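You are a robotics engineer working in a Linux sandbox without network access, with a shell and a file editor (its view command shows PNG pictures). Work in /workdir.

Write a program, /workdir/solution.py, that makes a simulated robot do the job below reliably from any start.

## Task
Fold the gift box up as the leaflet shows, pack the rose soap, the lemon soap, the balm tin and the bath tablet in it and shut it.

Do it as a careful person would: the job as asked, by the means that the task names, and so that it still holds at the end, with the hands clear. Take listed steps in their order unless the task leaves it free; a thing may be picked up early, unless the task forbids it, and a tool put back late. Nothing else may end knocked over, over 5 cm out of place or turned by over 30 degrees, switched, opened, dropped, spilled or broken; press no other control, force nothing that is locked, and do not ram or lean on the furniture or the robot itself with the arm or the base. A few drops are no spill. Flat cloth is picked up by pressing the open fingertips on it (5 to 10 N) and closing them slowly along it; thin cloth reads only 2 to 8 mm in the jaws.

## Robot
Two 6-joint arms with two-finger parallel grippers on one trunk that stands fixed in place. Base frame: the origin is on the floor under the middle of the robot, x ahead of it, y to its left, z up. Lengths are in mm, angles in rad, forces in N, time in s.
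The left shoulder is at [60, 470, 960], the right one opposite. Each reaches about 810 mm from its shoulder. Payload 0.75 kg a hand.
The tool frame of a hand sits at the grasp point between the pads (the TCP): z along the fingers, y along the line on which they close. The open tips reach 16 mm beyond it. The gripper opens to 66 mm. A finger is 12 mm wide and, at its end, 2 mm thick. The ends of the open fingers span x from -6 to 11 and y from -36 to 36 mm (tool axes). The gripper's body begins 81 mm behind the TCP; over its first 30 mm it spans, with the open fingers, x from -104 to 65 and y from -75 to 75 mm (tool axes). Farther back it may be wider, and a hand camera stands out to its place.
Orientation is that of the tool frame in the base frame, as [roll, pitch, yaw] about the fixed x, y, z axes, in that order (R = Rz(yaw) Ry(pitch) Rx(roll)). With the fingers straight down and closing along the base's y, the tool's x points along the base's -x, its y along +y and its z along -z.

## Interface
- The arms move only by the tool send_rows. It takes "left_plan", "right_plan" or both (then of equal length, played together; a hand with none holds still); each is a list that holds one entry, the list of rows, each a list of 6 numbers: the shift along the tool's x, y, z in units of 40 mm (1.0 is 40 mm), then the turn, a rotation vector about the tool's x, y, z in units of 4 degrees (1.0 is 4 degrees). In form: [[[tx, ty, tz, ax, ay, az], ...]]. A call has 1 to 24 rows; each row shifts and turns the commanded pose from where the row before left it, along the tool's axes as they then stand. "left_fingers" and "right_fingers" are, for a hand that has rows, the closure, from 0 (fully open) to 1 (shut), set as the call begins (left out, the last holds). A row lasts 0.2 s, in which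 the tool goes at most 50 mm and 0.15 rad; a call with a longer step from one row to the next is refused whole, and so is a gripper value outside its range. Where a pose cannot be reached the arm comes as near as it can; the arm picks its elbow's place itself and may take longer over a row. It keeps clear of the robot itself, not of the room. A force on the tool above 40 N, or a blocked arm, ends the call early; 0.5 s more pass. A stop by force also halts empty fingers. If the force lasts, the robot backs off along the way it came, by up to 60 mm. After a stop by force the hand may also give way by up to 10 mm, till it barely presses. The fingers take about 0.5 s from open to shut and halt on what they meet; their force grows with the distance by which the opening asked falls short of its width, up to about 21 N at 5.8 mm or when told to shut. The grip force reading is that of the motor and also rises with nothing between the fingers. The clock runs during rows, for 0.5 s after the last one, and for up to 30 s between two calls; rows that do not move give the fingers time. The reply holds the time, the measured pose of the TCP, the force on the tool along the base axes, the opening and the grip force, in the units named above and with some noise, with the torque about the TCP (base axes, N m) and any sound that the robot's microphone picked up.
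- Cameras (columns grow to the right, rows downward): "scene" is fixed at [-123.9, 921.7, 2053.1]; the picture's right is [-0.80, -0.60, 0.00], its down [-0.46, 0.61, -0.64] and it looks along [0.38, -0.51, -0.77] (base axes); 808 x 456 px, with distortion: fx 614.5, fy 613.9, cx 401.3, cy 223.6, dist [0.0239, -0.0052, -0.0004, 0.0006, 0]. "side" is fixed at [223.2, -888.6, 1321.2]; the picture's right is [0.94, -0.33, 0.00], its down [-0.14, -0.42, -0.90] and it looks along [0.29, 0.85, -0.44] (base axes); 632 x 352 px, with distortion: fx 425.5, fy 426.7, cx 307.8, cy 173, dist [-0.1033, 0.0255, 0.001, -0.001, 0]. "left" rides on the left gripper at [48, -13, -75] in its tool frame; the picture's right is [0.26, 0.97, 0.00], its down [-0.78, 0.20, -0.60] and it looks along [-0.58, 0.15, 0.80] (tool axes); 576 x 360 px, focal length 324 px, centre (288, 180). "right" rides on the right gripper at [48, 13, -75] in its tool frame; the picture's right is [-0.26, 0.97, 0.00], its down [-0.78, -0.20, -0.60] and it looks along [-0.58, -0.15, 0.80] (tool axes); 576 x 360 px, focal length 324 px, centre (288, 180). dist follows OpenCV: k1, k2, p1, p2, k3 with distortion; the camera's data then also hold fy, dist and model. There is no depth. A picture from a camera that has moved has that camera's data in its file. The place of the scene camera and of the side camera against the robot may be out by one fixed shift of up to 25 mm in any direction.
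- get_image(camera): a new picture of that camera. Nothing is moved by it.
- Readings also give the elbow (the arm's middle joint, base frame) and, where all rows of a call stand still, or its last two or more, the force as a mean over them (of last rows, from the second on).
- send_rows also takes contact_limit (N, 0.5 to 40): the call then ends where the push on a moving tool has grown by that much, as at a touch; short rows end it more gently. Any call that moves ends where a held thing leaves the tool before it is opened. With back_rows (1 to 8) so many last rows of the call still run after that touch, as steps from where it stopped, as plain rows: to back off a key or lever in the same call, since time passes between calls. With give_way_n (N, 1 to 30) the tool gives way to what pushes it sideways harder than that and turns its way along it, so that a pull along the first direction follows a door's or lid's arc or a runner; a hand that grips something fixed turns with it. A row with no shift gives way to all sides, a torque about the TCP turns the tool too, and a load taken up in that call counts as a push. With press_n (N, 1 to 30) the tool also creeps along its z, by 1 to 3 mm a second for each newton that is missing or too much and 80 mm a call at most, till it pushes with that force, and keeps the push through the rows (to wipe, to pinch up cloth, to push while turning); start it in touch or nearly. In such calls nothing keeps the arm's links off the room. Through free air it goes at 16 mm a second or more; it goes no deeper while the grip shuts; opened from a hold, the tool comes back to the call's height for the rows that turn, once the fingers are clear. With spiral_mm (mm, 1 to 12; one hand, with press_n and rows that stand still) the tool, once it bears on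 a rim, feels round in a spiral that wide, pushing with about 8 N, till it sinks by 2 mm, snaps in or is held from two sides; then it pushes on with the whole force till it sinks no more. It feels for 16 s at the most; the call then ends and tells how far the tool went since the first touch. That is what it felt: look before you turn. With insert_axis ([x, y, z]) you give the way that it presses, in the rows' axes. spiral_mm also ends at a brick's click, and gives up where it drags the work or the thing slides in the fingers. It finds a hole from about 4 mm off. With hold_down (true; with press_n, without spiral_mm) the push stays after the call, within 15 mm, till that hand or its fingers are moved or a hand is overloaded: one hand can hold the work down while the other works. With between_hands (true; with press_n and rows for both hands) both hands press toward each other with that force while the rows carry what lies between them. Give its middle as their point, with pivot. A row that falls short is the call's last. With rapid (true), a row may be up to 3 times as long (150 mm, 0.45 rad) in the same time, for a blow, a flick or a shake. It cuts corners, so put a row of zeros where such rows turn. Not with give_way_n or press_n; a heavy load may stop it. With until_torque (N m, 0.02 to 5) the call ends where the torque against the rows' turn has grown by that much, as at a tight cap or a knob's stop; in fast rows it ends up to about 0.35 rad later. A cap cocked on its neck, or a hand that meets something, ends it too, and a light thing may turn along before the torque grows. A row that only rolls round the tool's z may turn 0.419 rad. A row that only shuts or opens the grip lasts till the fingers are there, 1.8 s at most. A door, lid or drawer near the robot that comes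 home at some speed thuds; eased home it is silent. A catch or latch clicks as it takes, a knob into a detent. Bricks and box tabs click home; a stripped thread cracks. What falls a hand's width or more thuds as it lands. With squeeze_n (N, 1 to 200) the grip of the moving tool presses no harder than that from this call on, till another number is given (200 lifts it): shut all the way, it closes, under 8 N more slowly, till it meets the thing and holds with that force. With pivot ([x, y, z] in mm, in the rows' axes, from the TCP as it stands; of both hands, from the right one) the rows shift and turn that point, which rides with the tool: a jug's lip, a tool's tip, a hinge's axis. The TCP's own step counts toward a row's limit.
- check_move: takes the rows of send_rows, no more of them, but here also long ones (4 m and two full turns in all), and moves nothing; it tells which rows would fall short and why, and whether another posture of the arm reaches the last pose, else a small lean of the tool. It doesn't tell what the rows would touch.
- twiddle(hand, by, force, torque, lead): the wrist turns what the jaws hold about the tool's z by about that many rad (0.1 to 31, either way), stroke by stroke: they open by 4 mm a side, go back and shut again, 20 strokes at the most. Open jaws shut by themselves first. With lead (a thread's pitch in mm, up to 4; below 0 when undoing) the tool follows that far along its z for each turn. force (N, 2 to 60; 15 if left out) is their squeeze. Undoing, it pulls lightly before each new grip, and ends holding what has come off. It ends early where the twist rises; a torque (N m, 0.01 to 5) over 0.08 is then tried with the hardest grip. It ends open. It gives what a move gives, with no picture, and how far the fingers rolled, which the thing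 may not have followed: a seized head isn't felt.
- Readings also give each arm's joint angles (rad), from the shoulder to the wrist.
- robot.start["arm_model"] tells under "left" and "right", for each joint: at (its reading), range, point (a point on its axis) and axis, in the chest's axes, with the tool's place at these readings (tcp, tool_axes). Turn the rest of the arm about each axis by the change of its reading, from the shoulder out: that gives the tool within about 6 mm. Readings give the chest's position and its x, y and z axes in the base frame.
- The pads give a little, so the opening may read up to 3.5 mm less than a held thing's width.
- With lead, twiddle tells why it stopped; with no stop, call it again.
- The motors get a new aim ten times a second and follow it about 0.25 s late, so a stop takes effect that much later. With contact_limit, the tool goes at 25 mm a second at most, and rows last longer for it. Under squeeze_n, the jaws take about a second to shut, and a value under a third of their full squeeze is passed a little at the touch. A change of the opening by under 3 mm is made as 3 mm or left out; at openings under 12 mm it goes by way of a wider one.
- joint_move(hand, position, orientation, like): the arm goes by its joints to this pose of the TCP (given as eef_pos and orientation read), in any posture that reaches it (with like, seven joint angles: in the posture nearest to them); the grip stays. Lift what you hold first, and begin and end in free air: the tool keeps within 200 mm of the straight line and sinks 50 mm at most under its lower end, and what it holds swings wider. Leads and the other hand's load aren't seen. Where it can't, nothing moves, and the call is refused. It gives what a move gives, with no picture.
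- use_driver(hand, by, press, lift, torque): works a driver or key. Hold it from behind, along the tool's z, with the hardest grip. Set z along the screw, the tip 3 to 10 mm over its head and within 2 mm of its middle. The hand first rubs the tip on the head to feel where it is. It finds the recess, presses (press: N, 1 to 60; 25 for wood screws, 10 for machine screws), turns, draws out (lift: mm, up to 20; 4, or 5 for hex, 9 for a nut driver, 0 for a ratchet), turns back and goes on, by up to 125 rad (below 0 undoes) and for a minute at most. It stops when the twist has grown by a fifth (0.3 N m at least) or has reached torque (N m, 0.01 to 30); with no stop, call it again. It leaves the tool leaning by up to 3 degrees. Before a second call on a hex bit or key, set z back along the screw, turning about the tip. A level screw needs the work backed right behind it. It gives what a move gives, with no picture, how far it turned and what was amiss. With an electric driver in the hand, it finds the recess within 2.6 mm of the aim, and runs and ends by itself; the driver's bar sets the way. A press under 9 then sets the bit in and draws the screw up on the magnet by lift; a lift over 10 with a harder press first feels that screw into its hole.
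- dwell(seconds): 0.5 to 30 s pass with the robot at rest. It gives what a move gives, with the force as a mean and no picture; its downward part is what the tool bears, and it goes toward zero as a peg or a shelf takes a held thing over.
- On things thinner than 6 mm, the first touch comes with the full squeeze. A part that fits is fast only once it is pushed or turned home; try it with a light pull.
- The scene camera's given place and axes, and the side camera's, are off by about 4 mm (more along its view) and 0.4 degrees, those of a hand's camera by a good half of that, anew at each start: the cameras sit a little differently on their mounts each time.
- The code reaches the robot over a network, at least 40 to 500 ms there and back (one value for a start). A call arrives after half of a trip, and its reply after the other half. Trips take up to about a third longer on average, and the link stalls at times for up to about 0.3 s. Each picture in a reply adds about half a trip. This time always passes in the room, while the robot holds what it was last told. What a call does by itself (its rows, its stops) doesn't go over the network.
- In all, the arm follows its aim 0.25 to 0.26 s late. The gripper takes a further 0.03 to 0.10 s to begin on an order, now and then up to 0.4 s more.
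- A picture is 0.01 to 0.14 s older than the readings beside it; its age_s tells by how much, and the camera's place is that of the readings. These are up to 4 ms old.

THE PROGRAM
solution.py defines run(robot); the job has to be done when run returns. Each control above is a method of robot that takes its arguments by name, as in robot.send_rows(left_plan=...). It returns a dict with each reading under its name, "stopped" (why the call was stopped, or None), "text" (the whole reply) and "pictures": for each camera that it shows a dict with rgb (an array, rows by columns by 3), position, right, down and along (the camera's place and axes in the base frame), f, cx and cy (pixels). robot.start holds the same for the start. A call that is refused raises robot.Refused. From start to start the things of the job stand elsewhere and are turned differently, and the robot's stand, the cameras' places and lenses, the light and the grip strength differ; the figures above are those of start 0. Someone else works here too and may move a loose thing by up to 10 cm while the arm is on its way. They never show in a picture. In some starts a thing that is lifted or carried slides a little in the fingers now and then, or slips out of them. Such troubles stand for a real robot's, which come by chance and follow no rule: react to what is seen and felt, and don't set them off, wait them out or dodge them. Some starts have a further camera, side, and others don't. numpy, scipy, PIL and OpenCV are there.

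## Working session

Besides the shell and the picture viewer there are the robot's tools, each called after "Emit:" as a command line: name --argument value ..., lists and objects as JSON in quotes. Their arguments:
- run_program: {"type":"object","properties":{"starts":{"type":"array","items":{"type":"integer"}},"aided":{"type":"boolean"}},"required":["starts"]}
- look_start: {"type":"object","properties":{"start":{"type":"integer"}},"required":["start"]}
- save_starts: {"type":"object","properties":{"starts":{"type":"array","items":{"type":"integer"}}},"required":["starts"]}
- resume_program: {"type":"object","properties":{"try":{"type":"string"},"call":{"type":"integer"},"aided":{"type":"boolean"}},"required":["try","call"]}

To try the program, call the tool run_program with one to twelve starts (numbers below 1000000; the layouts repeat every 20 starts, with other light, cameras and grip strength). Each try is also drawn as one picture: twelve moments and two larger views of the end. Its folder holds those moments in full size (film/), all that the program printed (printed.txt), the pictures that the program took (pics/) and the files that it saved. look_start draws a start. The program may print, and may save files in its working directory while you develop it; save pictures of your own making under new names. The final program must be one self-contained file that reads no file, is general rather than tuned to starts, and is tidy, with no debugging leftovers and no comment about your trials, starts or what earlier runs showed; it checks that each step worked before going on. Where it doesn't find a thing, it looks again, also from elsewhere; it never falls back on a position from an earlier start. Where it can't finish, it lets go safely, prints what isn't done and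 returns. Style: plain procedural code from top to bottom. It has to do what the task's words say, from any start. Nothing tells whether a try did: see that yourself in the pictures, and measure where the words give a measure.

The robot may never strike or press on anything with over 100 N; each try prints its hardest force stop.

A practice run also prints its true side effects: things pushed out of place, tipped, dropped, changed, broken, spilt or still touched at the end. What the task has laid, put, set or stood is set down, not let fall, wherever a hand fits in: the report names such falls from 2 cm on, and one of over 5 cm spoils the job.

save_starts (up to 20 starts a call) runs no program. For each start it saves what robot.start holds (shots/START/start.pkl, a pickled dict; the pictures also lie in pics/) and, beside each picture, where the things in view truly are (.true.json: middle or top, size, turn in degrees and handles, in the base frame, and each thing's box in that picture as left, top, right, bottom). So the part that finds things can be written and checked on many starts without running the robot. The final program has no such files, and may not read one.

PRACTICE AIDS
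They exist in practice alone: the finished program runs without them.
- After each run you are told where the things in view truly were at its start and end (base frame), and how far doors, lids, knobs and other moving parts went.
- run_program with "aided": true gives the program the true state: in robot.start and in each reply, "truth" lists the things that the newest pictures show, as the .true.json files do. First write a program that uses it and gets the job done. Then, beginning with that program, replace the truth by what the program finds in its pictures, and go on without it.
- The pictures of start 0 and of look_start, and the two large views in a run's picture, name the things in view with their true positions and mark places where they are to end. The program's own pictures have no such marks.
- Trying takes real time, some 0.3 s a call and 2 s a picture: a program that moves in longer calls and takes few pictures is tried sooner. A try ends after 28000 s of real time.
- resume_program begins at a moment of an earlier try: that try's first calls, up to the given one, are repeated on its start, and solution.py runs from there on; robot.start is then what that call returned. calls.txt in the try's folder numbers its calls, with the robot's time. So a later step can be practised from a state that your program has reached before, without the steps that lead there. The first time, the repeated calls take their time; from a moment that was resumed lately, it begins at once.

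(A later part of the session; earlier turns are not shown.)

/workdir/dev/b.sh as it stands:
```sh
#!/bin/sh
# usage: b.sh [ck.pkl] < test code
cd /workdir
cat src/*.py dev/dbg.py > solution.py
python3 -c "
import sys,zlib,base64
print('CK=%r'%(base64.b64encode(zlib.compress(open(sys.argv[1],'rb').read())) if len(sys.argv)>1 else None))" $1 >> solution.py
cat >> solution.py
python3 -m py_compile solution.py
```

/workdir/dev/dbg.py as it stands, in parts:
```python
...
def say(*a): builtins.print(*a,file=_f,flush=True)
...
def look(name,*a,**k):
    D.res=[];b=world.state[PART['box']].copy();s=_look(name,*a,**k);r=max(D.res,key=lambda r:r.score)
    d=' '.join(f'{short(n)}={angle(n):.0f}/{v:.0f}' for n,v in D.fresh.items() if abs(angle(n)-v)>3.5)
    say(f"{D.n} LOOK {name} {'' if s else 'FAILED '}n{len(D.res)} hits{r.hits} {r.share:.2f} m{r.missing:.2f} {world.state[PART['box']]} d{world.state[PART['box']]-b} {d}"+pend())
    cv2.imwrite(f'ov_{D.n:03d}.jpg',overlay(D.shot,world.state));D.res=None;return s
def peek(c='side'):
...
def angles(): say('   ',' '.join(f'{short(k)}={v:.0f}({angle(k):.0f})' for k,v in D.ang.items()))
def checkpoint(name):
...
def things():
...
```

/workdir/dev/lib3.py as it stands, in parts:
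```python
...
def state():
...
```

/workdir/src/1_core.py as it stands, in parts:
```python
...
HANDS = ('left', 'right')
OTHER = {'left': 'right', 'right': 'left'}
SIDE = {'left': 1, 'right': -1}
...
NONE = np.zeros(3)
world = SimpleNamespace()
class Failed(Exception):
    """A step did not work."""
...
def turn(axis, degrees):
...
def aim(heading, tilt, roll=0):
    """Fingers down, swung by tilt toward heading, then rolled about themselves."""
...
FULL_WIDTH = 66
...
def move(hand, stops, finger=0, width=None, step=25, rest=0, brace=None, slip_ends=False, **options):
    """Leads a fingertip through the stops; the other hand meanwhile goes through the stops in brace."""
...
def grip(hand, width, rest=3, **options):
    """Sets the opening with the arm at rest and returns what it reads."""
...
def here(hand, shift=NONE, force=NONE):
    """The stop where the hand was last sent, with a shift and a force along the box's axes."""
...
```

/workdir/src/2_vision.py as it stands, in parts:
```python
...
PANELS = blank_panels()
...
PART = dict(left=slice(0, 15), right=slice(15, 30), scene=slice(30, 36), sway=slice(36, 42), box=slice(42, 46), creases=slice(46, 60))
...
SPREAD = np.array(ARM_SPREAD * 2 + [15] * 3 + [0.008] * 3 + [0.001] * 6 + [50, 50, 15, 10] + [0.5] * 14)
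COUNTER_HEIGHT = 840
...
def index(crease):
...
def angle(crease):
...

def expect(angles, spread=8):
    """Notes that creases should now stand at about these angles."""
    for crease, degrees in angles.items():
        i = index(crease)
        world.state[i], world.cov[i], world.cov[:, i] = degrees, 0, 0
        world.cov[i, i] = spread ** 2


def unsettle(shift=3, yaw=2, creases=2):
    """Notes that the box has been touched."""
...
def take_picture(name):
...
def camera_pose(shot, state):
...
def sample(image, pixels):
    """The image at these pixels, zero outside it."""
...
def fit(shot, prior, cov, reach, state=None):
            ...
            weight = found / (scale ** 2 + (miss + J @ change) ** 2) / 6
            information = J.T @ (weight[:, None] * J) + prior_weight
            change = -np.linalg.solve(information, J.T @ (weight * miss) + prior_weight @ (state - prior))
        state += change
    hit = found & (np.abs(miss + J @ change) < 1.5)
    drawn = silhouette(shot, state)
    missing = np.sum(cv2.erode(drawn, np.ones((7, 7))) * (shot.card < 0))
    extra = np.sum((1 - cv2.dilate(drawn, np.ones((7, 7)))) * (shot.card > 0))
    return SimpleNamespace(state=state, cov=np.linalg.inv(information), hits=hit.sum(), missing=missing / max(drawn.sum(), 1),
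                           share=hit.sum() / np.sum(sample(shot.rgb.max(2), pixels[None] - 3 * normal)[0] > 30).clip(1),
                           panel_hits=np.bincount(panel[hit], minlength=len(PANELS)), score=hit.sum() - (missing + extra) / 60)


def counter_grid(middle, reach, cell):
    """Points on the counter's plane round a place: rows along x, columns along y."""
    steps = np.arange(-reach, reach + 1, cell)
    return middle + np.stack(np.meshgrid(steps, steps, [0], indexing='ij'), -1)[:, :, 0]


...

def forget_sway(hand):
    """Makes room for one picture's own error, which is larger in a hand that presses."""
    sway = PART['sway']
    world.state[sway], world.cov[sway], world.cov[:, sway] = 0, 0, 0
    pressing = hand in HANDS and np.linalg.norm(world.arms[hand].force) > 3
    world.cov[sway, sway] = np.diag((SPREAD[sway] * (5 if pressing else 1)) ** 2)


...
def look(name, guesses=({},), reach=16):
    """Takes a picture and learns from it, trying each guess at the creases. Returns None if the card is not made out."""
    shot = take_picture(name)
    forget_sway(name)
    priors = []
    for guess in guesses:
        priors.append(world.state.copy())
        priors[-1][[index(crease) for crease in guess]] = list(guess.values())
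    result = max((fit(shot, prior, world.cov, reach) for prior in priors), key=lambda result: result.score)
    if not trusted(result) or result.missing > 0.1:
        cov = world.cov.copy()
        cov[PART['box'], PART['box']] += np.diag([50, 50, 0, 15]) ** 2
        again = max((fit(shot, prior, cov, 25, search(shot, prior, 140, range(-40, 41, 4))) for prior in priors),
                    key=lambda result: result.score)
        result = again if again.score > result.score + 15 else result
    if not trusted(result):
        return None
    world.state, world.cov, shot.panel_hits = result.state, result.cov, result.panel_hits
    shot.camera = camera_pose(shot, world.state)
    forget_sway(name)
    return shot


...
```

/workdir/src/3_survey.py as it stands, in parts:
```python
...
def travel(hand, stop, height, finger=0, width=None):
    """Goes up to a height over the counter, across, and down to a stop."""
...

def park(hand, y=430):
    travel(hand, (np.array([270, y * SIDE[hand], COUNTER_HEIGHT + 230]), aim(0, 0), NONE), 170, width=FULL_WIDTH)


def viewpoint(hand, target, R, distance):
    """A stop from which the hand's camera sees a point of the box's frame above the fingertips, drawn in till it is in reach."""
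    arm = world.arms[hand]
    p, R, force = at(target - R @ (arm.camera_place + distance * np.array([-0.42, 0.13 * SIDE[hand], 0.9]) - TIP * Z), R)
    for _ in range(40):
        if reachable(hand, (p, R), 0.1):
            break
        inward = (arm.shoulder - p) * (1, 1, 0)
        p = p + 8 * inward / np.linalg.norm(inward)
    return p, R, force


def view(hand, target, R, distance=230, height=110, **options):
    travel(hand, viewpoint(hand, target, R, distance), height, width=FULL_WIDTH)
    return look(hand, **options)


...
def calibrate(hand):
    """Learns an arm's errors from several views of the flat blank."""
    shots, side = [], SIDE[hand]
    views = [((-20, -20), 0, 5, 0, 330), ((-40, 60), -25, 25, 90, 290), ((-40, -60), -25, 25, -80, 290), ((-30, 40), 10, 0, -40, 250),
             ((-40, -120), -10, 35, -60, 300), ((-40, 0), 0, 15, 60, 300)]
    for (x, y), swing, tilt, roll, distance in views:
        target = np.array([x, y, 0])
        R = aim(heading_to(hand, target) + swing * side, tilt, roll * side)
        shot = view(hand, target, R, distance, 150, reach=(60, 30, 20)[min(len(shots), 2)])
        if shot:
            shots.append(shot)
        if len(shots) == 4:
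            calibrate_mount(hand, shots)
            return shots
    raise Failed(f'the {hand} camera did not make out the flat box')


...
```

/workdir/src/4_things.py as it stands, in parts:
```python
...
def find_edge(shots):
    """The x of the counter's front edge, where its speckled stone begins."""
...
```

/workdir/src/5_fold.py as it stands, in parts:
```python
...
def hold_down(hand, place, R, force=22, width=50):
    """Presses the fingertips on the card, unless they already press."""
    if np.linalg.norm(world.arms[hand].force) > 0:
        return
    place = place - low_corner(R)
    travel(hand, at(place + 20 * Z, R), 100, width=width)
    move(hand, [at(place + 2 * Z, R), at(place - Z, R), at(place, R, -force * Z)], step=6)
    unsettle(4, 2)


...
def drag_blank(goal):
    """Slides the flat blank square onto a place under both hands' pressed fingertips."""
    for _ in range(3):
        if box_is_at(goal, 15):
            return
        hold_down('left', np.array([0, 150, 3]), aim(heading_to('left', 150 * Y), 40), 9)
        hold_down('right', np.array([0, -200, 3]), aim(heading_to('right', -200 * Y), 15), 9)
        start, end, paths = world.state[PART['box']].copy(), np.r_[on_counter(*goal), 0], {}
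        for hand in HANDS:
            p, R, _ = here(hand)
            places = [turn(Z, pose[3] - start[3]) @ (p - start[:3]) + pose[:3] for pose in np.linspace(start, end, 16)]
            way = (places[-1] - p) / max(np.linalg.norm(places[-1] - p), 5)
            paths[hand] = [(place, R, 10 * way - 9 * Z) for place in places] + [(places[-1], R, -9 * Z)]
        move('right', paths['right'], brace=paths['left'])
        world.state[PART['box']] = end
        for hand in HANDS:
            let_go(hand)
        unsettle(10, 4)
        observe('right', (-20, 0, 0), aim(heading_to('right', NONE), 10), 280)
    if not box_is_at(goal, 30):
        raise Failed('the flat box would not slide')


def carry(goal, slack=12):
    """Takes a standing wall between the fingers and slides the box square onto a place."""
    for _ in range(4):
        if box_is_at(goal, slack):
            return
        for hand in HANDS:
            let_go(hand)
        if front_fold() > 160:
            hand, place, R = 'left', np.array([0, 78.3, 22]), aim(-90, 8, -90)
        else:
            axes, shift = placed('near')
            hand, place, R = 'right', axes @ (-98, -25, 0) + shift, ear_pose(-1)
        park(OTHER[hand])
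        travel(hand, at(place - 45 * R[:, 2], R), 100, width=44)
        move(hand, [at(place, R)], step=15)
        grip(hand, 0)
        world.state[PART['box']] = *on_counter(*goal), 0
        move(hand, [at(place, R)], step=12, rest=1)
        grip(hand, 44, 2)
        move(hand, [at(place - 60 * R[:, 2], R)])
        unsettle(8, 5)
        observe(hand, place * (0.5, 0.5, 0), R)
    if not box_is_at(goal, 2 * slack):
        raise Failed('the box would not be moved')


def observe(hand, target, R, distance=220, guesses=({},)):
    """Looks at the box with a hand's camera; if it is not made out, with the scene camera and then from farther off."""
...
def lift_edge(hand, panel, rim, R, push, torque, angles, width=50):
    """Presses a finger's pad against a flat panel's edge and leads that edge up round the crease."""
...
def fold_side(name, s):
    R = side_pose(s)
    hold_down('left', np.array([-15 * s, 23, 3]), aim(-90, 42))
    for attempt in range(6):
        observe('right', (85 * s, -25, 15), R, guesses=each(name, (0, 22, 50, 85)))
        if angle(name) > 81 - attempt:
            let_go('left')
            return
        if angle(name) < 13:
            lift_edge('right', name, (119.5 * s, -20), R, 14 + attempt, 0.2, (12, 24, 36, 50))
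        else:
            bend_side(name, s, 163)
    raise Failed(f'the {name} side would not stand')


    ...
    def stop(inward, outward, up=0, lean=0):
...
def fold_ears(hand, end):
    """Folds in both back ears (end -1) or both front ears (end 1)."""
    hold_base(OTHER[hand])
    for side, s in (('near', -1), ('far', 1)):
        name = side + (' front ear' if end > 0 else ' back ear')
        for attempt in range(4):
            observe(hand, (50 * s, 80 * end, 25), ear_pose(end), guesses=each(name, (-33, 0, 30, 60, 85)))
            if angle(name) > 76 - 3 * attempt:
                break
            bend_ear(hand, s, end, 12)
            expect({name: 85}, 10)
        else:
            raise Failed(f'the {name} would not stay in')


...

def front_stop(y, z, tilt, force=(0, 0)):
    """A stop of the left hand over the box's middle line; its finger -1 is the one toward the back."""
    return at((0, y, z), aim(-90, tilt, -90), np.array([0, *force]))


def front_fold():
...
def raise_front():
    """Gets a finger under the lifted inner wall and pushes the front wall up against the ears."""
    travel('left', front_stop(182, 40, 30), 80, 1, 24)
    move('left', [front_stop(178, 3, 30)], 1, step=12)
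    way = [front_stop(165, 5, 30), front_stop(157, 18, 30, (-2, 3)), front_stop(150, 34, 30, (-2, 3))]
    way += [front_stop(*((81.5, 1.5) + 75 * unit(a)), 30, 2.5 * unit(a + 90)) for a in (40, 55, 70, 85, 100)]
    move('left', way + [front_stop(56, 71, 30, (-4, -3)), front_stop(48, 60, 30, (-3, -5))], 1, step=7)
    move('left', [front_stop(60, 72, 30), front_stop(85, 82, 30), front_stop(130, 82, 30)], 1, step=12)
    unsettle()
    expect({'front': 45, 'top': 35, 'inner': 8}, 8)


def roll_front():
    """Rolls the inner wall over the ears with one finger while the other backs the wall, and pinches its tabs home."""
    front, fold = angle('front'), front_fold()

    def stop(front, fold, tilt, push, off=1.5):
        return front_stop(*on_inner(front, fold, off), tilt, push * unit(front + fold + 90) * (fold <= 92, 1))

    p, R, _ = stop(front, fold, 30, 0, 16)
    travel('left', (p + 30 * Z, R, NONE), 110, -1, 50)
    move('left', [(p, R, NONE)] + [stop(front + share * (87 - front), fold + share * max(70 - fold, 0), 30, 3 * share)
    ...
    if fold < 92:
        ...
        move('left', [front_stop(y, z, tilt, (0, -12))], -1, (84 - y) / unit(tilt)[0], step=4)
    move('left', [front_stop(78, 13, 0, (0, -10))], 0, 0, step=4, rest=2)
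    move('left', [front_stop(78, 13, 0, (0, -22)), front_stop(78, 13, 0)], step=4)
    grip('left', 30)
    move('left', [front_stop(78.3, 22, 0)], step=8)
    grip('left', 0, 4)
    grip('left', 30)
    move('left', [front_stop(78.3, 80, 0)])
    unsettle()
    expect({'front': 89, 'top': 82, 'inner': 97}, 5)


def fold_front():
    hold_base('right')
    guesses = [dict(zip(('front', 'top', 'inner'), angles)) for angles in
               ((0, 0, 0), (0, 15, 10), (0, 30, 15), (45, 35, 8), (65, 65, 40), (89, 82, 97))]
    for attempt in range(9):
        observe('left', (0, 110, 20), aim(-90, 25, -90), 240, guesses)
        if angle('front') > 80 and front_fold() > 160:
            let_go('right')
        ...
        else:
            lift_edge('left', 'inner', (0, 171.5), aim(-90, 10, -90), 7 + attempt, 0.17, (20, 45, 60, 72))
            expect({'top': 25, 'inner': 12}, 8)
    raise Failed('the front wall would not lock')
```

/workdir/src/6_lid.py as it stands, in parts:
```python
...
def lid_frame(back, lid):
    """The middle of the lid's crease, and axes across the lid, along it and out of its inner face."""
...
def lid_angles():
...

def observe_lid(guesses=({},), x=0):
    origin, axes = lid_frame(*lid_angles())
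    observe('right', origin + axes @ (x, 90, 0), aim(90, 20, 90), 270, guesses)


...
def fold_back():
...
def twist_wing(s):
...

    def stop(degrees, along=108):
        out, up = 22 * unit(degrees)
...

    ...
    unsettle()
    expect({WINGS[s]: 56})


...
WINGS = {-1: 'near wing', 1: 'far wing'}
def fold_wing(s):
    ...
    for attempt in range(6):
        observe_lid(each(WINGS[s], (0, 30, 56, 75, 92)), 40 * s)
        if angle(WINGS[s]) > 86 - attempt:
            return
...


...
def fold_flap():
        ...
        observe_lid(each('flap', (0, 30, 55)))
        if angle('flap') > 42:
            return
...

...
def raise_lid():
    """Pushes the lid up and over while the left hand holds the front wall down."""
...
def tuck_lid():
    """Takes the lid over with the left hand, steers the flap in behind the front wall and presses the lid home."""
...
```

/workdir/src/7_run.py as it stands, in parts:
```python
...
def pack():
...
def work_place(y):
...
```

```bash
cd /workdir && python3 dev/m.py 081 2 1 204 211 232 317
```

```text
(no output)
```

View /workdir/v/a.png

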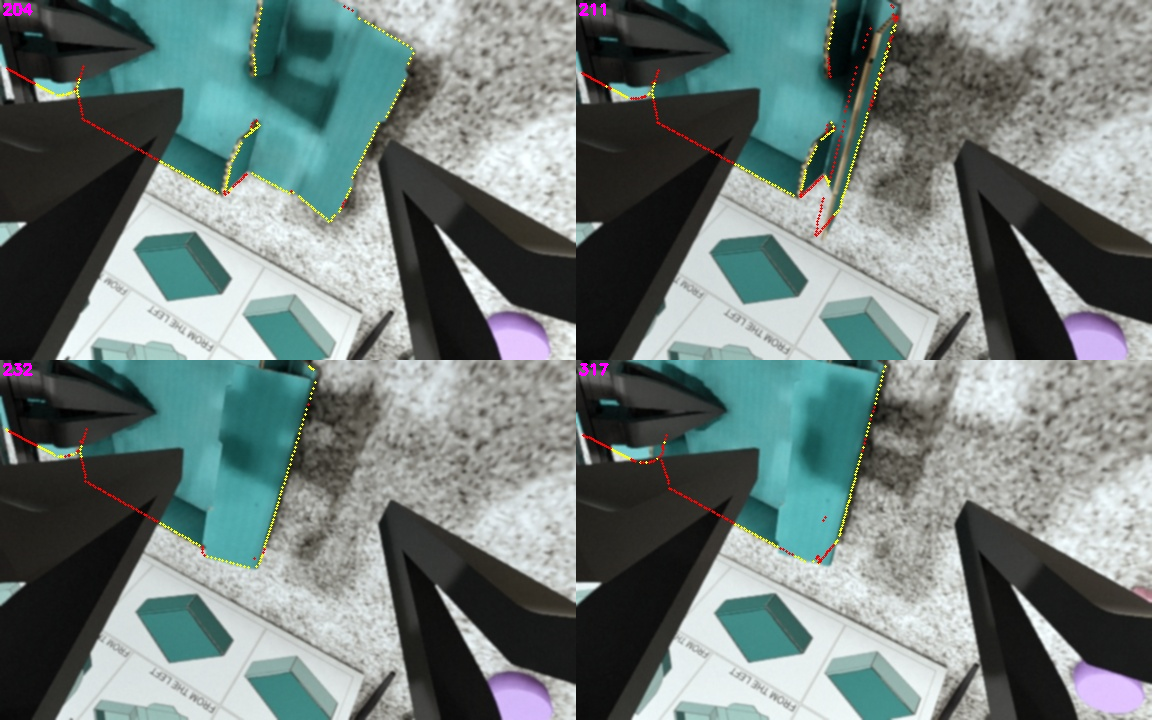

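```bash
cd /workdir && python3 - <<'E'
s=open('src/5_fold.py').read()
s=s.replace("""            lift_edge('left', 'inner', (0, 171.5), aim(-90, 10, -90), 7 + attempt, 0.17, (20, 45, 60, 72))
            expect({'top': 25, 'inner': 12}, 8)
""","""            lift_edge('left', 'top', (0, 171.5), aim(-90, 10, -90), 7 + attempt, 0.19, (20, 45, 60, 76))
""")
s=s.replace("observe('left', (0, 110, 20), aim(-90, 25, -90), 240, guesses)","observe('left', (-15, 90, 20), turn(Y, -15) @ aim(-90, 20, -90), 290, guesses)")
s=s.replace("if angle('front') > 80 and front_fold() > 160:","if world.clicks and angle('front') > 80 and front_fold() > 160:")
s=s.replace("""    move('left', [front_stop(78, 13, 0, (0, -10))], 0, 0, step=4, rest=2)
    move('left', [front_stop(78, 13, 0, (0, -22)), front_stop(78, 13, 0)], step=4)
    grip('left', 30)
    move('left', [front_stop(78.3, 22, 0)], step=8)
    grip('left', 0, 4)
    grip('left', 30)
    move('left', [front_stop(78.3, 80, 0)])
    unsettle()
    expect({'front': 89, 'top': 82, 'inner': 97}, 5)
""","""    move('left', [front_stop(78, 13, 0)], 0, 0, step=4, rest=2)
    for _ in range(3):
        if world.clicks >= clicks + 2:
            break
        grip('left', 18)
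        move('left', [front_stop(78.3, 28, 0)], step=8)
        grip('left', 0, 5, squeeze_n=9)
        move('left', [front_stop(78.3, 28, 0, (0, -20)), front_stop(78.3, 12, 0, (0, -22))], step=4)
        grip('left', 0, squeeze_n=200)
        move('left', [front_stop(78.3, 12, 0)])
    grip('left', 30)
    move('left', [front_stop(78.3, 80, 0)])
    unsettle()
    expect(dict(zip(FRONT, LOCKED if world.clicks > clicks else SPRUNG)), 6)
""")
s=s.replace("    front, fold = angle('front'), front_fold()\n","    front, fold, clicks = angle('front'), front_fold(), world.clicks\n")
s=s.replace("""    guesses = [dict(zip(('front', 'top', 'inner'), angles)) for angles in
               ((0, 0, 0), (0, 15, 10), (0, 30, 15), (45, 35, 8), (65, 65, 40), (89, 82, 97))]
""","""    guesses = [dict(zip(FRONT, angles)) for angles in ((0, 0, 0), (0, 15, 3), (0, 35, 5), (46, 35, 5), SPRUNG, LOCKED)]
""").replace("expect({'front': 45, 'top': 35, 'inner': 8}, 8)","expect({'front': 46, 'top': max(angle('top'), 30)}, 8)")
s=s.replace("def front_stop(","FRONT, LOCKED, SPRUNG = ('front', 'top', 'inner'), (89, 80, 99), (52, 40, 60)\n\n\ndef front_stop(",1)
open('src/5_fold.py','w').write(s)
E
sed -n '/checkpoint front/,$p' runs/081_start5/out.txt | grep -v '^[0-9]* l\[' | cut -c1-150 | head -70
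sh dev/b.sh runs/080_start5/ck_fears.pkl <<'E'
def test(robot):
    _r=roll_front;n=[0]
    def rf():
        n[0]+=1
        if n[0]>1: raise Failed('again')
        checkpoint('roll');_r()
    globals()['roll_front']=rf
    fold_front();checkpoint('front');angles();say('clicks',world.clicks)
E
```

```text
== checkpoint front call 318
    near=85(86) nbe=87(87) nfe=87(89) far=84(82) fbe=87(86) ffe=86(86) inner=74(97) top=31(82) front=52(85)
clicks 0
322 grip l 0->22.6 box(393,-38 y-4 t0) top=15 inner=108 front=67 nfe=91 ffe=106 far=92
324 grip l 44->43.5 box(402,-68 y-1 t0) top=31 inner=78 front=55 nfe=87 ffe=86 near=85 far=84
327 LOOK left n1 hits102 0.55 m0.02 [397.6 -48.1 838.8  -1. ] d[ 7.6 -3.1 -0.1 -1. ] inner=97/74 top=82/31 front=85/52
331 LOOK right n10 hits132 0.61 m0.00 [398.2 -68.5 838.9  -1.3] d[  0.6 -20.4   0.1  -0.3] front=85/46 inner=97/74 top=82/31
333 r[0 -310 0] e[0 -7 1] o31
334 r[0 -312 0] e[0 -1 1] o31
335 r[0 -312 20] e[-1 0 -1] o31 lid=4
336 r[0 -302 64] e[0 -1 0] o31 flap=2 lid=14
337 r[0 -269 120] e[-1 0 2] o31 lid=40
338 r[0 -233 153] e[-1 -1 1] o31
339 r[0 -305 91] e[0 0 0] o30
341 LOOK right n5 hits140 0.66 m0.00 [397.1 -68.4 838.9  -1.3] d[-1.1  0.1  0.   0.1] front=85/46 inner=97/74 top=82/31
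343 r[0 -216 133] e[0 0 0] o60 lid=45
344 r[0 -218 134] e[0 1 0] o2 lid=42
346 r[0 -217 151] e[-1 4 -3] o2 box(401,-66 y-1 t0) flap=-3 lid=24 back=72 flap=2 lid=17
347 grip r 66->66.0
349 r[-67 -213 236] e[1 1 0] o66 back=28
350 LOOK right n5 hits188 0.77 m0.01 [395.1 -68.  839.2  -1.1] d[-2.   0.4  0.4  0.2] front=83/46 inner=97/74 top=82/31
== checkpoint back call 350
    near=85(86) nbe=87(88) nfe=87(89) far=84(85) fbe=87(86) ffe=86(86) inner=74(97) top=31(82) front=46(83) lid=17(17) flap=2(1) back=28(28)
352 LOOK right n5 hits264 0.74 m0.02 [395.6 -67.9 839.3  -1.1] d[ 0.4  0.1  0.  -0. ] front=84/46 inner=97/74 top=82/31
354 r[-94 -195 99] e[0 0 0] o66
355 grip r 0->1.8 lid=19
357 r[-85 -182 111] e[1 -2 -1] o2 nw=91 lid=17 flap=-15 nw=56 lid=11 flap=-6
358 grip r 24->23.8 nw=51 lid=16
361 LOOK right n5 hits222 0.59 m0.01 [394.5 -67.7 839.4  -0.8] d[-1.   0.2  0.2  0.3] front=84/46 inner=97/74 top=82/31
== checkpoint wing1 call 361
363 LOOK right n5 hits192 0.89 m0.01 [394.7 -67.7 839.6  -1. ] d[ 0.2  0.   0.2 -0.1] front=84/46 inner=97/74 top=82/31 flap=-1/-6
365 r[94 -198 95] e[0 1 0] o66
366 grip r 0->1.8
368 r[85 -186 108] e[1 -2 -1] o2 fw=92 flap=-25 fw=55 lid=4 flap=-12
369 grip r 24->24.0 fw=51 lid=11
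372 LOOK right n5 hits179 0.83 m0.00 [393.9 -68.4 839.8  -0.8] d[-0.8 -0.7  0.2  0.1] front=84/46 inner=97/74 top=82/31
374 r[104 -205 98] e[0 1 -1] o66 lid=12
375 r[64 -198 107] e[0 1 0] o66 box(398,-65 y-4 t0) fw=107 flap=-7 lid=18
376 grip r 0->32.9 box(397,-64 y-6 t0) fw=128 flap=11 lid=23
377 r[47 -208 93] e[-2 0 0] o13 fw=151 flap=2 lid=19
378 grip r 0->4.5 fw=172
379 grip r 30->30.4 fw=125 lid=15
381 r[-27 -222 226] e[2 2 2] o66 back=23
382 LOOK right n5 hits157 0.79 m0.00 [392.3 -66.1 839.8  -5.8] d[-1.5  2.3 -0.  -4.9] front=84/46 inner=97/73 top=82/31
== checkpoint wings call 382
384 LOOK right n3 hits155 0.53 m0.00 [391.7 -66.1 839.8  -5.8] d[-0.6  0.1  0.   0. ] front=84/46 inner=97/73 top=82/31
386 r[-5 -254 118] e[1 1 1] o66 lid=13
387 grip r 0->1.8
390 r[-5 -244 122] e[1 1 1] o2 flap=36 lid=17 flap=77 flap=53
391 grip r 40->39.8 flap=51
393 r[-67 -224 222] e[0 1 0] o66 back=20
394 LOOK right n3 hits145 0.52 m0.01 [390.6 -66.2 839.8  -6. ] d[-1.1 -0.1 -0.  -0.2] front=84/46 inner=97/73 top=82/31
== checkpoint flap call 394
    near=85(85) nbe=87(87) nfe=87(89) far=84(84) fbe=87(86) ffe=86(88) inner=74(97) top=31(82) front=46(84) lid=17(15) flap=51(55) back=20(22) nw=51(9
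```

Emit:
resume_program --try "080_start5" --call 192 --aided true

```text
start 5: the program ran to its end; ended at 474 s after 40 calls; force stops 0; side effects: none; picture: runs/082_start5/film.png
truly, at the start (base frame, mm): gift box middle [410.0, -100.0, 839.0], turned 180.0 degrees; rose soap middle [441.0, 216.0, 847.0], turned -105.0 degrees; gift box inside top [410.0, -102.0, 841.0], turned 180.0 degrees; lemon soap middle [341.0, 139.0, 847.0], turned -80.0 degrees; balm tin middle [426.0, 142.0, 847.0], turned -7.0 degrees; bath tablet middle [355.0, 224.0, 847.0], turned -4.0 degrees; gift box right front ear middle [312.0, 5.0, 839.0], turned to -0.0 degrees (shut 90.0, open 0.0); gift box right side middle [312.0, -100.0, 839.0], turned to 0.0 degrees (shut 90.0, open 0.0); gift box front wall middle [410.0, 3.0, 839.0], turned to -0.0 degrees (shut 90.0, open 0.0); gift box wall top middle [410.0, 28.0, 839.0], turned to 0.0 degrees (shut 90.0, open 0.0); gift box inner wall middle [410.0, 52.0, 839.0], turned to 0.0 degrees (shut 90.0, open 0.0); gift box right back ear middle [312.0, -203.0, 839.0], turned to 0.0 degrees (shut 90.0, open 0.0); UV steriliser start button middle [543.0, 300.0, 868.0], slid to -0.0 (shut 0.0, open 2.0); gift box back wall middle [410.0, -204.0, 839.0], turned to -0.0 degrees (shut 90.0, open 0.0); gift box left front ear middle [508.0, 5.0, 839.0], turned to -0.0 degrees (shut 90.0, open 0.0); gift box left side middle [508.0, -100.0, 839.0], turned to 0.0 degrees (shut 90.0, open 0.0)
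truly, at the end (base frame, mm): gift box middle [392.0, -37.0, 839.0], turned 179.0 degrees; rose soap middle [428.0, 296.0, 847.0], turned -90.0 degrees; gift box inside top [392.0, -39.0, 841.0], turned 179.0 degrees; lemon soap middle [299.0, 291.0, 847.0], turned -89.0 degrees; balm tin middle [363.0, 294.0, 847.0], turned -6.0 degrees; bath tablet middle [494.0, 298.0, 847.0], turned -4.0 degrees; gift box left back ear middle [443.0, -117.0, 861.0], turned to 86.6 degrees (shut 90.0, open 0.0); gift box right back ear middle [338.0, -116.0, 861.0], turned to 87.1 degrees (shut 90.0, open 0.0); gift box left side middle [469.0, -38.0, 861.0], turned to 88.7 degrees (shut 90.0, open 0.0); gift box right side middle [315.0, -36.0, 861.0], turned to 88.7 degrees (shut 90.0, open 0.0); gift box back wall middle [390.0, -140.0, 839.0], turned to 0.0 degrees (shut 90.0, open 0.0); gift box wall top middle [393.0, 41.0, 883.0], turned to 82.8 degrees (shut 90.0, open 0.0); gift box inner wall middle [392.0, 38.0, 862.0], turned to 96.2 degrees (shut 90.0, open 0.0); gift box front wall middle [393.0, 45.0, 861.0], turned to 89.4 degrees (shut 90.0, open 0.0); gift box left front ear middle [442.0, 41.0, 862.0], turned to 89.5 degrees (shut 90.0, open 0.0); gift box right front ear middle [343.0, 42.0, 862.0], turned to 89.5 degrees (shut 90.0, open 0.0)
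truly, parts that move: gift box right front ear turns from 90 (shut) to 0 (open) degrees: -0 at the start, -0 to 98.6 on the way, 89.5 at the end; gift box right side turns from 90 (shut) to 0 (open) degrees: 0 at the start, 0 to 90.1 on the way, 88.7 at the end; gift box front wall turns from 90 (shut) to 0 (open) degrees: -0 at the start, -0 to 91 on the way, 89.4 at the end; gift box wall top turns from 90 (shut) to 0 (open) degrees: 0 at the start, 0 to 97.6 on the way, 82.8 at the end; gift box inner wall turns from 90 (shut) to 0 (open) degrees: 0 at the start, -0.7 to 108.8 on the way, 96.2 at the end; gift box right back ear turns from 90 (shut) to 0 (open) degrees: 0 at the start, 0 to 87.1 on the way, 87.1 at the end; UV steriliser start button slides from 0 (shut) to 2 (open) mm: -0 at the start, -0 to -0 on the way, -0 at the end; gift box back wall turns from 90 (shut) to 0 (open) degrees: -0 at the start, -0 to -0 on the way, 0 at the end
```

```bash
cd /workdir && cut -c1-170 runs/082_start5/out.txt | head -70
```

```text
193 l[-129 125 163] e[1 1 0] o66 box(391,-39 y-1 t0) fbe=87 nbe=87 far=83 near=84 ffe=86 nfe=87
194 LOOK left n6 hits226 0.61 m0.03 [388.3 -41.4 838.4  -0.8] d[ 0.1  0.3 -0.3 -0.1] 
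196 l[0 169 0] e[1 3 0] o50
197 l[0 172 0] e[1 1 0] o51
198 l[0 170 16] e[2 0 4] o51 inner=8 top=9 front=5
199 l[0 159 33] e[1 4 -1] o51 inner=15 top=20
200 l[0 149 41] e[1 2 -1] o51 top=45 front=-0
201 l[0 137 46] e[1 1 1] o50 top=62
202 l[0 166 45] e[2 0 1] o50 inner=0 top=29
204 LOOK left n6 hits252 0.66 m0.03 [389.4 -40.3 838.3  -0.7] d[ 1.1  1.  -0.1  0. ] nbe=91/87
206 l[0 178 3] e[1 1 1] o24 top=21
208 l[0 48 60] e[-2 -2 -1] o24 inner=6 top=52 front=78 inner=12 top=68 front=84 nfe=90 ffe=90
209 l[0 130 82] e[1 1 1] o24 inner=1 top=32 front=41 ffe=86 nfe=87
211 LOOK left n6 hits181 0.61 m0.03 [390.2 -39.4 838.2  -0.7] d[ 0.8  1.  -0.1  0.1] nbe=92/87 far=88/83 inner=5/1
== checkpoint roll call 211
213 l[0 50 62] e[0 2 -1] o50 top=55 inner=6 front=91 ffe=97 nfe=96
214 l[0 44 46] e[0 4 -1] o43 top=68 inner=25 ffe=99 nfe=99 far=85
215 l[0 45 35] e[-2 6 -16] o40 top=98 front=89 inner=41 nfe=91 ffe=91 far=90 near=90
216 l[0 49 28] e[-4 4 -16] o36 inner=50
217 l[0 54 22] e[-5 4 -15] o30 inner=60
218 l[0 60 17] e[-6 -1 -9] o24
219 l[0 67 15] e[-6 -2 -6] o18 inner=86 top=80
220 l[0 73 14] e[-6 -1 -5] o10 inner=109 top=70 far=88 near=88
221 l[0 78 13] e[-5 1 -6] o8 inner=101 top=80
222 grip l 18->18.1 inner=99
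223 l[0 78 28] e[2 1 2] o18
224 grip l 0->8.7 inner=101
225 l[0 78 12] e[-3 1 -10] o9 box(391,-37 y-1 t0) inner=97 top=83 !!heard: click, click
226 grip l 0->8.2
227 l[0 78 12] e[-3 1 -10] o8
228 grip l 30->30.1
231 LOOK left n6 hits193 0.65 m0.03 [391.6 -40.9 838.1  -0.6] d[ 1.4 -1.6 -0.1  0.1] nbe=94/87 inner=100/96
232 r[-2 -26 80] e[1 1 0] o0
== checkpoint front call 232
    near=88(85) nbe=87(94) nfe=91(86) far=88(92) fbe=87(87) ffe=91(87) inner=97(100) top=83(81) front=89(91)
clicks 2
```

```bash
cd /workdir && python3 dev/m.py 081 2 1 361 372 382 394
```

```text
(no output)
```

View /workdir/v/a.png

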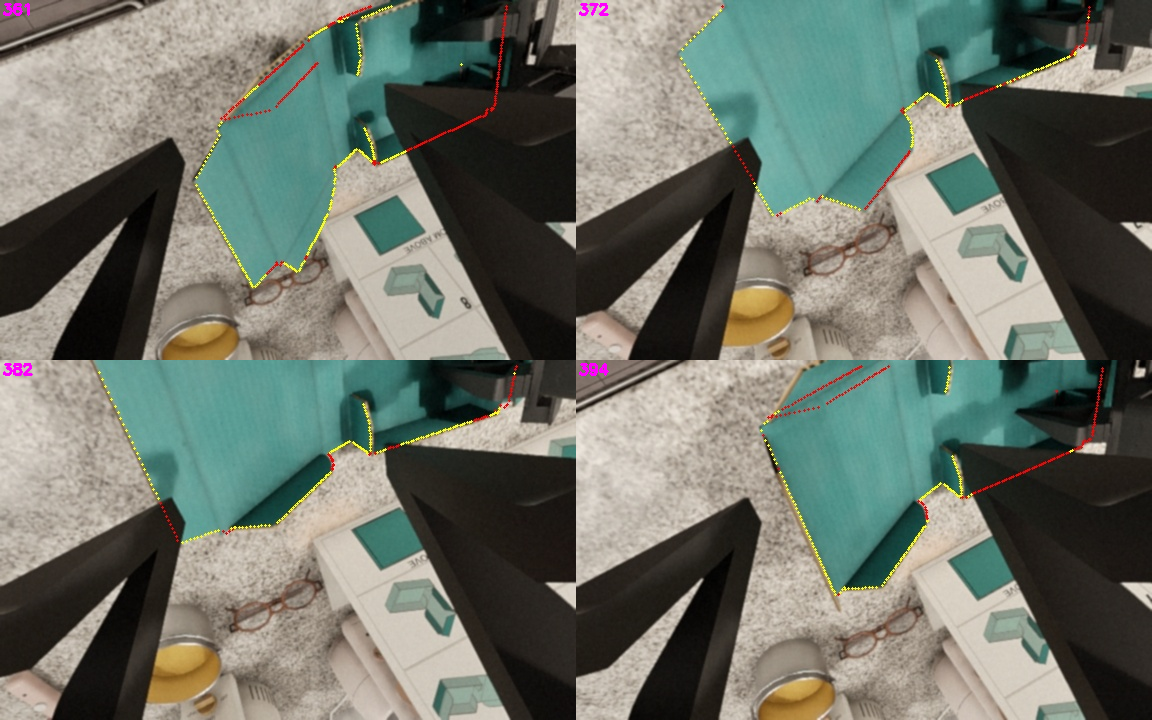

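```bash
cd /workdir && python3 - <<'E'
s=open('src/2_vision.py').read()
a=s.index("    return SimpleNamespace(state=state, cov=np.linalg.inv");b=s.index("def counter_grid")
s=s[:a]+'''    unhidden = np.sum(sample(shot.rgb.max(2), pixels[None] - 3 * normal)[0] > 30).clip(1)
    belied = np.sum(~hit & (np.abs(sample(shot.card, pixels[None] - 3 * normal) + sample(shot.card, pixels[None] + 4 * normal))[0] > 1.5))
    return SimpleNamespace(state=state, cov=np.linalg.inv(information), hits=hit.sum(), share=hit.sum() / unhidden,
                           missing=missing / max(drawn.sum(), 1), score=hit.sum() - belied / 2 - (missing + extra) / 60,
                           panel_hits=dict(zip(PANELS, np.bincount(panel[hit], minlength=len(PANELS)))))


'''+s[b:]
s=s.replace("world.state, world.cov, shot.panel_hits = result.state, result.cov, result.panel_hits","world.state, world.cov, world.panel_hits = result.state, result.cov, result.panel_hits")
s=s.replace('''def expect(''','''def stands(crease, least):
    """Whether the last picture showed this panel folded that far."""
    return angle(crease) > least and world.panel_hits[crease] > 5


def expect(''')
open('src/2_vision.py','w').write(s)
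s=open('src/5_fold.py').read()
s=s.replace("if angle(name) > 81 - attempt:","if stands(name, 81 - attempt):").replace("if angle(name) > 76 - 3 * attempt:","if stands(name, 76 - 3 * attempt):")
open('src/5_fold.py','w').write(s)
s=open('src/6_lid.py').read()
s=s.replace("if angle(WINGS[s]) > 86 - attempt:","if stands(WINGS[s], 86 - attempt):").replace("if angle('flap') > 42:","if stands('flap', 42):")
s=s.replace("""def observe_lid(guesses=({},), x=0):
    origin, axes = lid_frame(*lid_angles())
    observe('right', origin + axes @ (x, 90, 0), aim(90, 20, 90), 270, guesses)""","""def observe_lid(guesses=({},)):
    origin, axes = lid_frame(*lid_angles())
    observe('right', origin + axes @ (0, 115, 0), aim(90, 0, 0), 250, guesses)""").replace("(0, 30, 56, 75, 92)), 40 * s)","(0, 30, 52, 75, 92)))").replace("def stop(degrees, along=108)","def stop(degrees, along=115)").replace("{WINGS[s]: 56}","{WINGS[s]: 52}")
open('src/6_lid.py','w').write(s)
s=open('dev/dbg.py').read()
s=s.replace("m{r.missing:.2f} {world","m{r.missing:.2f} s{sorted(round(x.score) for x in D.res)[::-1][:3]} {world").replace(" d{world.state[PART['box']]-b} {d}"," {d}")
open('dev/dbg.py','w').write(s)
E
sh dev/b.sh runs/082_start5/ck_front.pkl <<'E'
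def test(robot):
    carry(work_place(-45));fold_back();checkpoint('back');angles()
    fold_wing(-1);checkpoint('wing1');fold_wing(1);checkpoint('wings');fold_flap();checkpoint('flap');angles()
    carry((max(work_place(0)[0],world.edge+90),40));checkpoint('C');pack();things();checkpoint('packed')
    observe_lid();raise_lid();peek();checkpoint('raised');tuck_lid();peek();angles()
E
```

```text
(no output)
```

Emit:
resume_program --try "082_start5" --call 232 --aided true

```text
start 5: the program ran to its end; ended at 483 s after 5 calls; force stops 1, the hardest at 40 N; side effects: none; picture: runs/083_start5/film.png
truly, at the start (base frame, mm): gift box middle [410.0, -100.0, 839.0], turned 180.0 degrees; rose soap middle [441.0, 216.0, 847.0], turned -105.0 degrees; gift box inside top [410.0, -102.0, 841.0], turned 180.0 degrees; lemon soap middle [341.0, 139.0, 847.0], turned -80.0 degrees; balm tin middle [426.0, 142.0, 847.0], turned -7.0 degrees; bath tablet middle [355.0, 224.0, 847.0], turned -4.0 degrees; gift box right front ear middle [312.0, 5.0, 839.0], turned to -0.0 degrees (shut 90.0, open 0.0); gift box right side middle [312.0, -100.0, 839.0], turned to 0.0 degrees (shut 90.0, open 0.0); gift box front wall middle [410.0, 3.0, 839.0], turned to -0.0 degrees (shut 90.0, open 0.0); gift box wall top middle [410.0, 28.0, 839.0], turned to 0.0 degrees (shut 90.0, open 0.0); gift box inner wall middle [410.0, 52.0, 839.0], turned to 0.0 degrees (shut 90.0, open 0.0); gift box right back ear middle [312.0, -203.0, 839.0], turned to 0.0 degrees (shut 90.0, open 0.0); UV steriliser start button middle [543.0, 300.0, 868.0], slid to -0.0 (shut 0.0, open 2.0); gift box back wall middle [410.0, -204.0, 839.0], turned to -0.0 degrees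 (shut 90.0, open 0.0); gift box left front ear middle [508.0, 5.0, 839.0], turned to -0.0 degrees (shut 90.0, open 0.0); gift box left side middle [508.0, -100.0, 839.0], turned to 0.0 degrees (shut 90.0, open 0.0)
truly, at the end (base frame, mm): gift box middle [392.0, -37.0, 839.0], turned 179.0 degrees; rose soap middle [428.0, 296.0, 847.0], turned -90.0 degrees; gift box inside top [392.0, -39.0, 841.0], turned 179.0 degrees; lemon soap middle [299.0, 291.0, 847.0], turned -89.0 degrees; balm tin middle [363.0, 294.0, 847.0], turned -6.0 degrees; bath tablet middle [494.0, 298.0, 847.0], turned -4.0 degrees; gift box right back ear middle [338.0, -116.0, 861.0], turned to 87.1 degrees (shut 90.0, open 0.0); gift box left back ear middle [443.0, -117.0, 861.0], turned to 86.6 degrees (shut 90.0, open 0.0); gift box back wall middle [390.0, -140.0, 839.0], turned to 0.0 degrees (shut 90.0, open 0.0); gift box left side middle [469.0, -38.0, 861.0], turned to 88.7 degrees (shut 90.0, open 0.0); gift box right side middle [315.0, -36.0, 861.0], turned to 88.7 degrees (shut 90.0, open 0.0); gift box wall top middle [393.0, 41.0, 883.0], turned to 82.8 degrees (shut 90.0, open 0.0); gift box inner wall middle [392.0, 38.0, 862.0], turned to 96.2 degrees (shut 90.0, open 0.0); gift box front wall middle [393.0, 45.0, 861.0], turned to 89.4 degrees (shut 90.0, open 0.0); gift box left front ear middle [442.0, 41.0, 862.0], turned to 89.5 degrees (shut 90.0, open 0.0); gift box right front ear middle [343.0, 42.0, 862.0], turned to 89.5 degrees (shut 90.0, open 0.0)
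truly, parts that move: gift box right front ear turns from 90 (shut) to 0 (open) degrees: -0 at the start, -0 to 98.6 on the way, 89.5 at the end; gift box right side turns from 90 (shut) to 0 (open) degrees: 0 at the start, 0 to 90.1 on the way, 88.7 at the end; gift box front wall turns from 90 (shut) to 0 (open) degrees: -0 at the start, -0 to 91 on the way, 89.4 at the end; gift box wall top turns from 90 (shut) to 0 (open) degrees: 0 at the start, 0 to 97.6 on the way, 82.8 at the end; gift box inner wall turns from 90 (shut) to 0 (open) degrees: 0 at the start, -0.7 to 108.8 on the way, 96.2 at the end; gift box right back ear turns from 90 (shut) to 0 (open) degrees: 0 at the start, 0 to 87.1 on the way, 87.1 at the end; UV steriliser start button slides from 0 (shut) to 2 (open) mm: -0 at the start, -0 to -0 on the way, -0 at the end; gift box back wall turns from 90 (shut) to 0 (open) degrees: -0 at the start, -0 to -0 on the way, 0 at the end
```

```bash
cd /workdir && cut -c1-170 runs/083_start5/out.txt | head -130
```

```text
233 l[0 -10 28] e[15 -11 61] o50 box(392,-37 y-1 t0) fbe=87 nbe=87 far=89 near=89 top=83 inner=96 front=89 ffe=90 nfe=90
236 l[0 -10 8] e[13 -11 62] o50 !!stops so far: 1, the hardest at 40 N stopped in row 9 (left hand): the force on the tool passed its limit at 40 N (the readings are from
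^^
  File "solution.py", line 1197, in hold_tray
    hold_down('left', np.array([0, 0, 3]), aim(-90, 30))
    ~~~~~~~~~^^^^^^^^^^^^^^^^^^^^^^^^^^^^^^^^^^^^^^^^^^^
  File "solution.py", line 892, in hold_down
    move(hand, [at(place + 2 * Z, R), at(place - Z, R), at(place, R, -force * Z)], step=6)
    ~~~~^^^^^^^^^^^^^^^^^^^^^^^^^^^^^^^^^^^^^^^^^^^^^^^^^^^^^^^^^^^^^^^^^^^^^^^^^^^^^^^^^^
  File "solution.py", line 1431, in move
    try: _move(hand,stops,finger,width,step,*a,**k)
         ~~~~~^^^^^^^^^^^^^^^^^^^^^^^^^^^^^^^^^^^^^
  File "solution.py", line 223, in move
    raise Failed(f"the {hand} hand was stopped ({world.reply['stopped'] or 'out of reach'})")
<run_path>.Failed: the left hand was stopped (stopped in row 9 (left hand): the force on the tool passed its limit at 40 N (the readings are from after the stop) (hand on

237 peek
```

```bash
cd /workdir && tail -3 runs/083_start5/out.txt | cut -c1-600; python3 dev/m.py 083 1 1.4 237
```

```text
<run_path>.Failed: the left hand was stopped (stopped in row 9 (left hand): the force on the tool passed its limit at 40 N (the readings are from after the stop) (hand on the other arm); the commanded pose is now the measured one)

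237 peek
```

View /workdir/v/a.png

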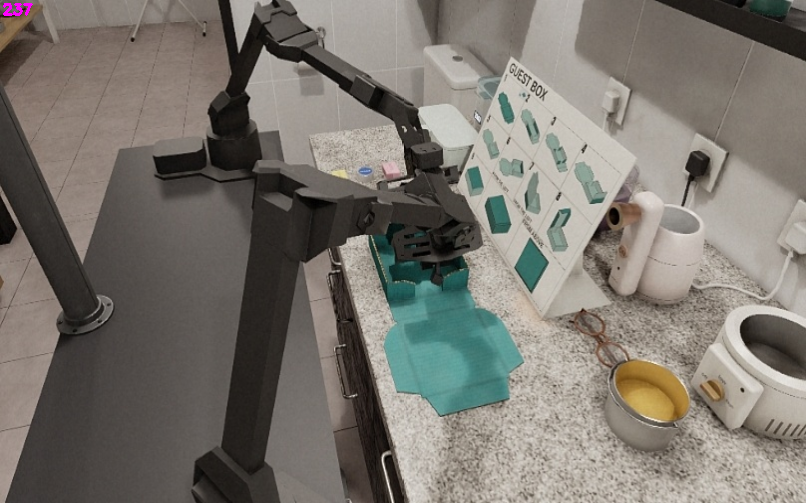

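```bash
cd /workdir && python3 - <<'E'
s=open('src/3_survey.py').read()
a=s.index('def park');b=s.index('def viewpoint')
s=s[:a]+'''def presses(hand):
    return world.arms[hand].force.any()


def park(hand, y=430):
    place = np.array([270, y * SIDE[hand], COUNTER_HEIGHT + 230])
    if np.linalg.norm(here(hand)[0] - place) > 30:
        travel(hand, (place, aim(0, 0), NONE), 170, width=FULL_WIDTH)


def make_way_for(hand):
    if not presses(OTHER[hand]):
        park(OTHER[hand])


'''+s[b:]
s=s.replace("def view(hand, target, R, distance=230, height=110, **options):\n","def view(hand, target, R, distance=230, height=110, **options):\n    make_way_for(hand)\n")
s=s.replace("""    for hand in HANDS:
        park(hand)
    shots = []
    for hand in HANDS:
        shots += calibrate(hand)
        park(hand)
    world.edge = find_edge(shots)
    look('scene')
""","""    world.edge = find_edge(calibrate('left') + calibrate('right'))
    park('right')
    look('scene')
""")
open('src/3_survey.py','w').write(s)
s=open('src/5_fold.py').read()
s=s.replace("""    if np.linalg.norm(world.arms[hand].force) > 0:
        return
    place""","""    if presses(hand):
        return
    make_way_for(hand)
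    place""").replace("    if np.linalg.norm(world.arms[hand].force) > 0:\n        settle","    if presses(hand):\n        settle").replace("        park(OTHER[hand])\n","        make_way_for(hand)\n")
open('src/5_fold.py','w').write(s)
s=open('src/2_vision.py').read()
s=s.replace("""    pressing = hand in HANDS and np.linalg.norm(world.arms[hand].force) > 3
    world.cov[sway, sway] = np.diag((SPREAD[sway] * (5 if pressing else 1)) ** 2)""","""    world.cov[sway, sway] = np.diag(SPREAD[sway] ** 2)""").replace("def forget_sway(hand):\n    \"\"\"Makes room for one picture's own error, which is larger in a hand that presses.\"\"\"","def forget_sway():\n    \"\"\"Makes room for one picture's own error.\"\"\"").replace("forget_sway(name)","forget_sway()").replace("    forget_sway()\n    return shot","    return shot")
s=s.replace("    shot.camera = camera_pose(shot, world.state)\n    return shot","    shot.camera = camera_pose(shot, world.state)\n    forget_sway()\n    return shot").replace("    shot = take_picture(name)\n    forget_sway()\n","    shot = take_picture(name)\n")
open('src/2_vision.py','w').write(s)
E
sed -n '/^def look/,/^def calibrate_mount/p' src/2_vision.py | tail -9
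sh dev/b.sh runs/082_start5/ck_front.pkl <<'E'
def test(robot):
    carry(work_place(-45));fold_back();checkpoint('back');angles()
    fold_wing(-1);checkpoint('wing1');fold_wing(1);checkpoint('wings');fold_flap();checkpoint('flap');angles()
    carry((max(work_place(0)[0],world.edge+90),40));checkpoint('C');pack();things();checkpoint('packed')
    observe_lid();raise_lid();peek();checkpoint('raised');tuck_lid();peek();angles()
E
```

```text
    if not trusted(result):
        return None
    world.state, world.cov, world.panel_hits = result.state, result.cov, result.panel_hits
    shot.camera = camera_pose(shot, world.state)
    forget_sway()
    return shot


def calibrate_mount(hand, shots):
```

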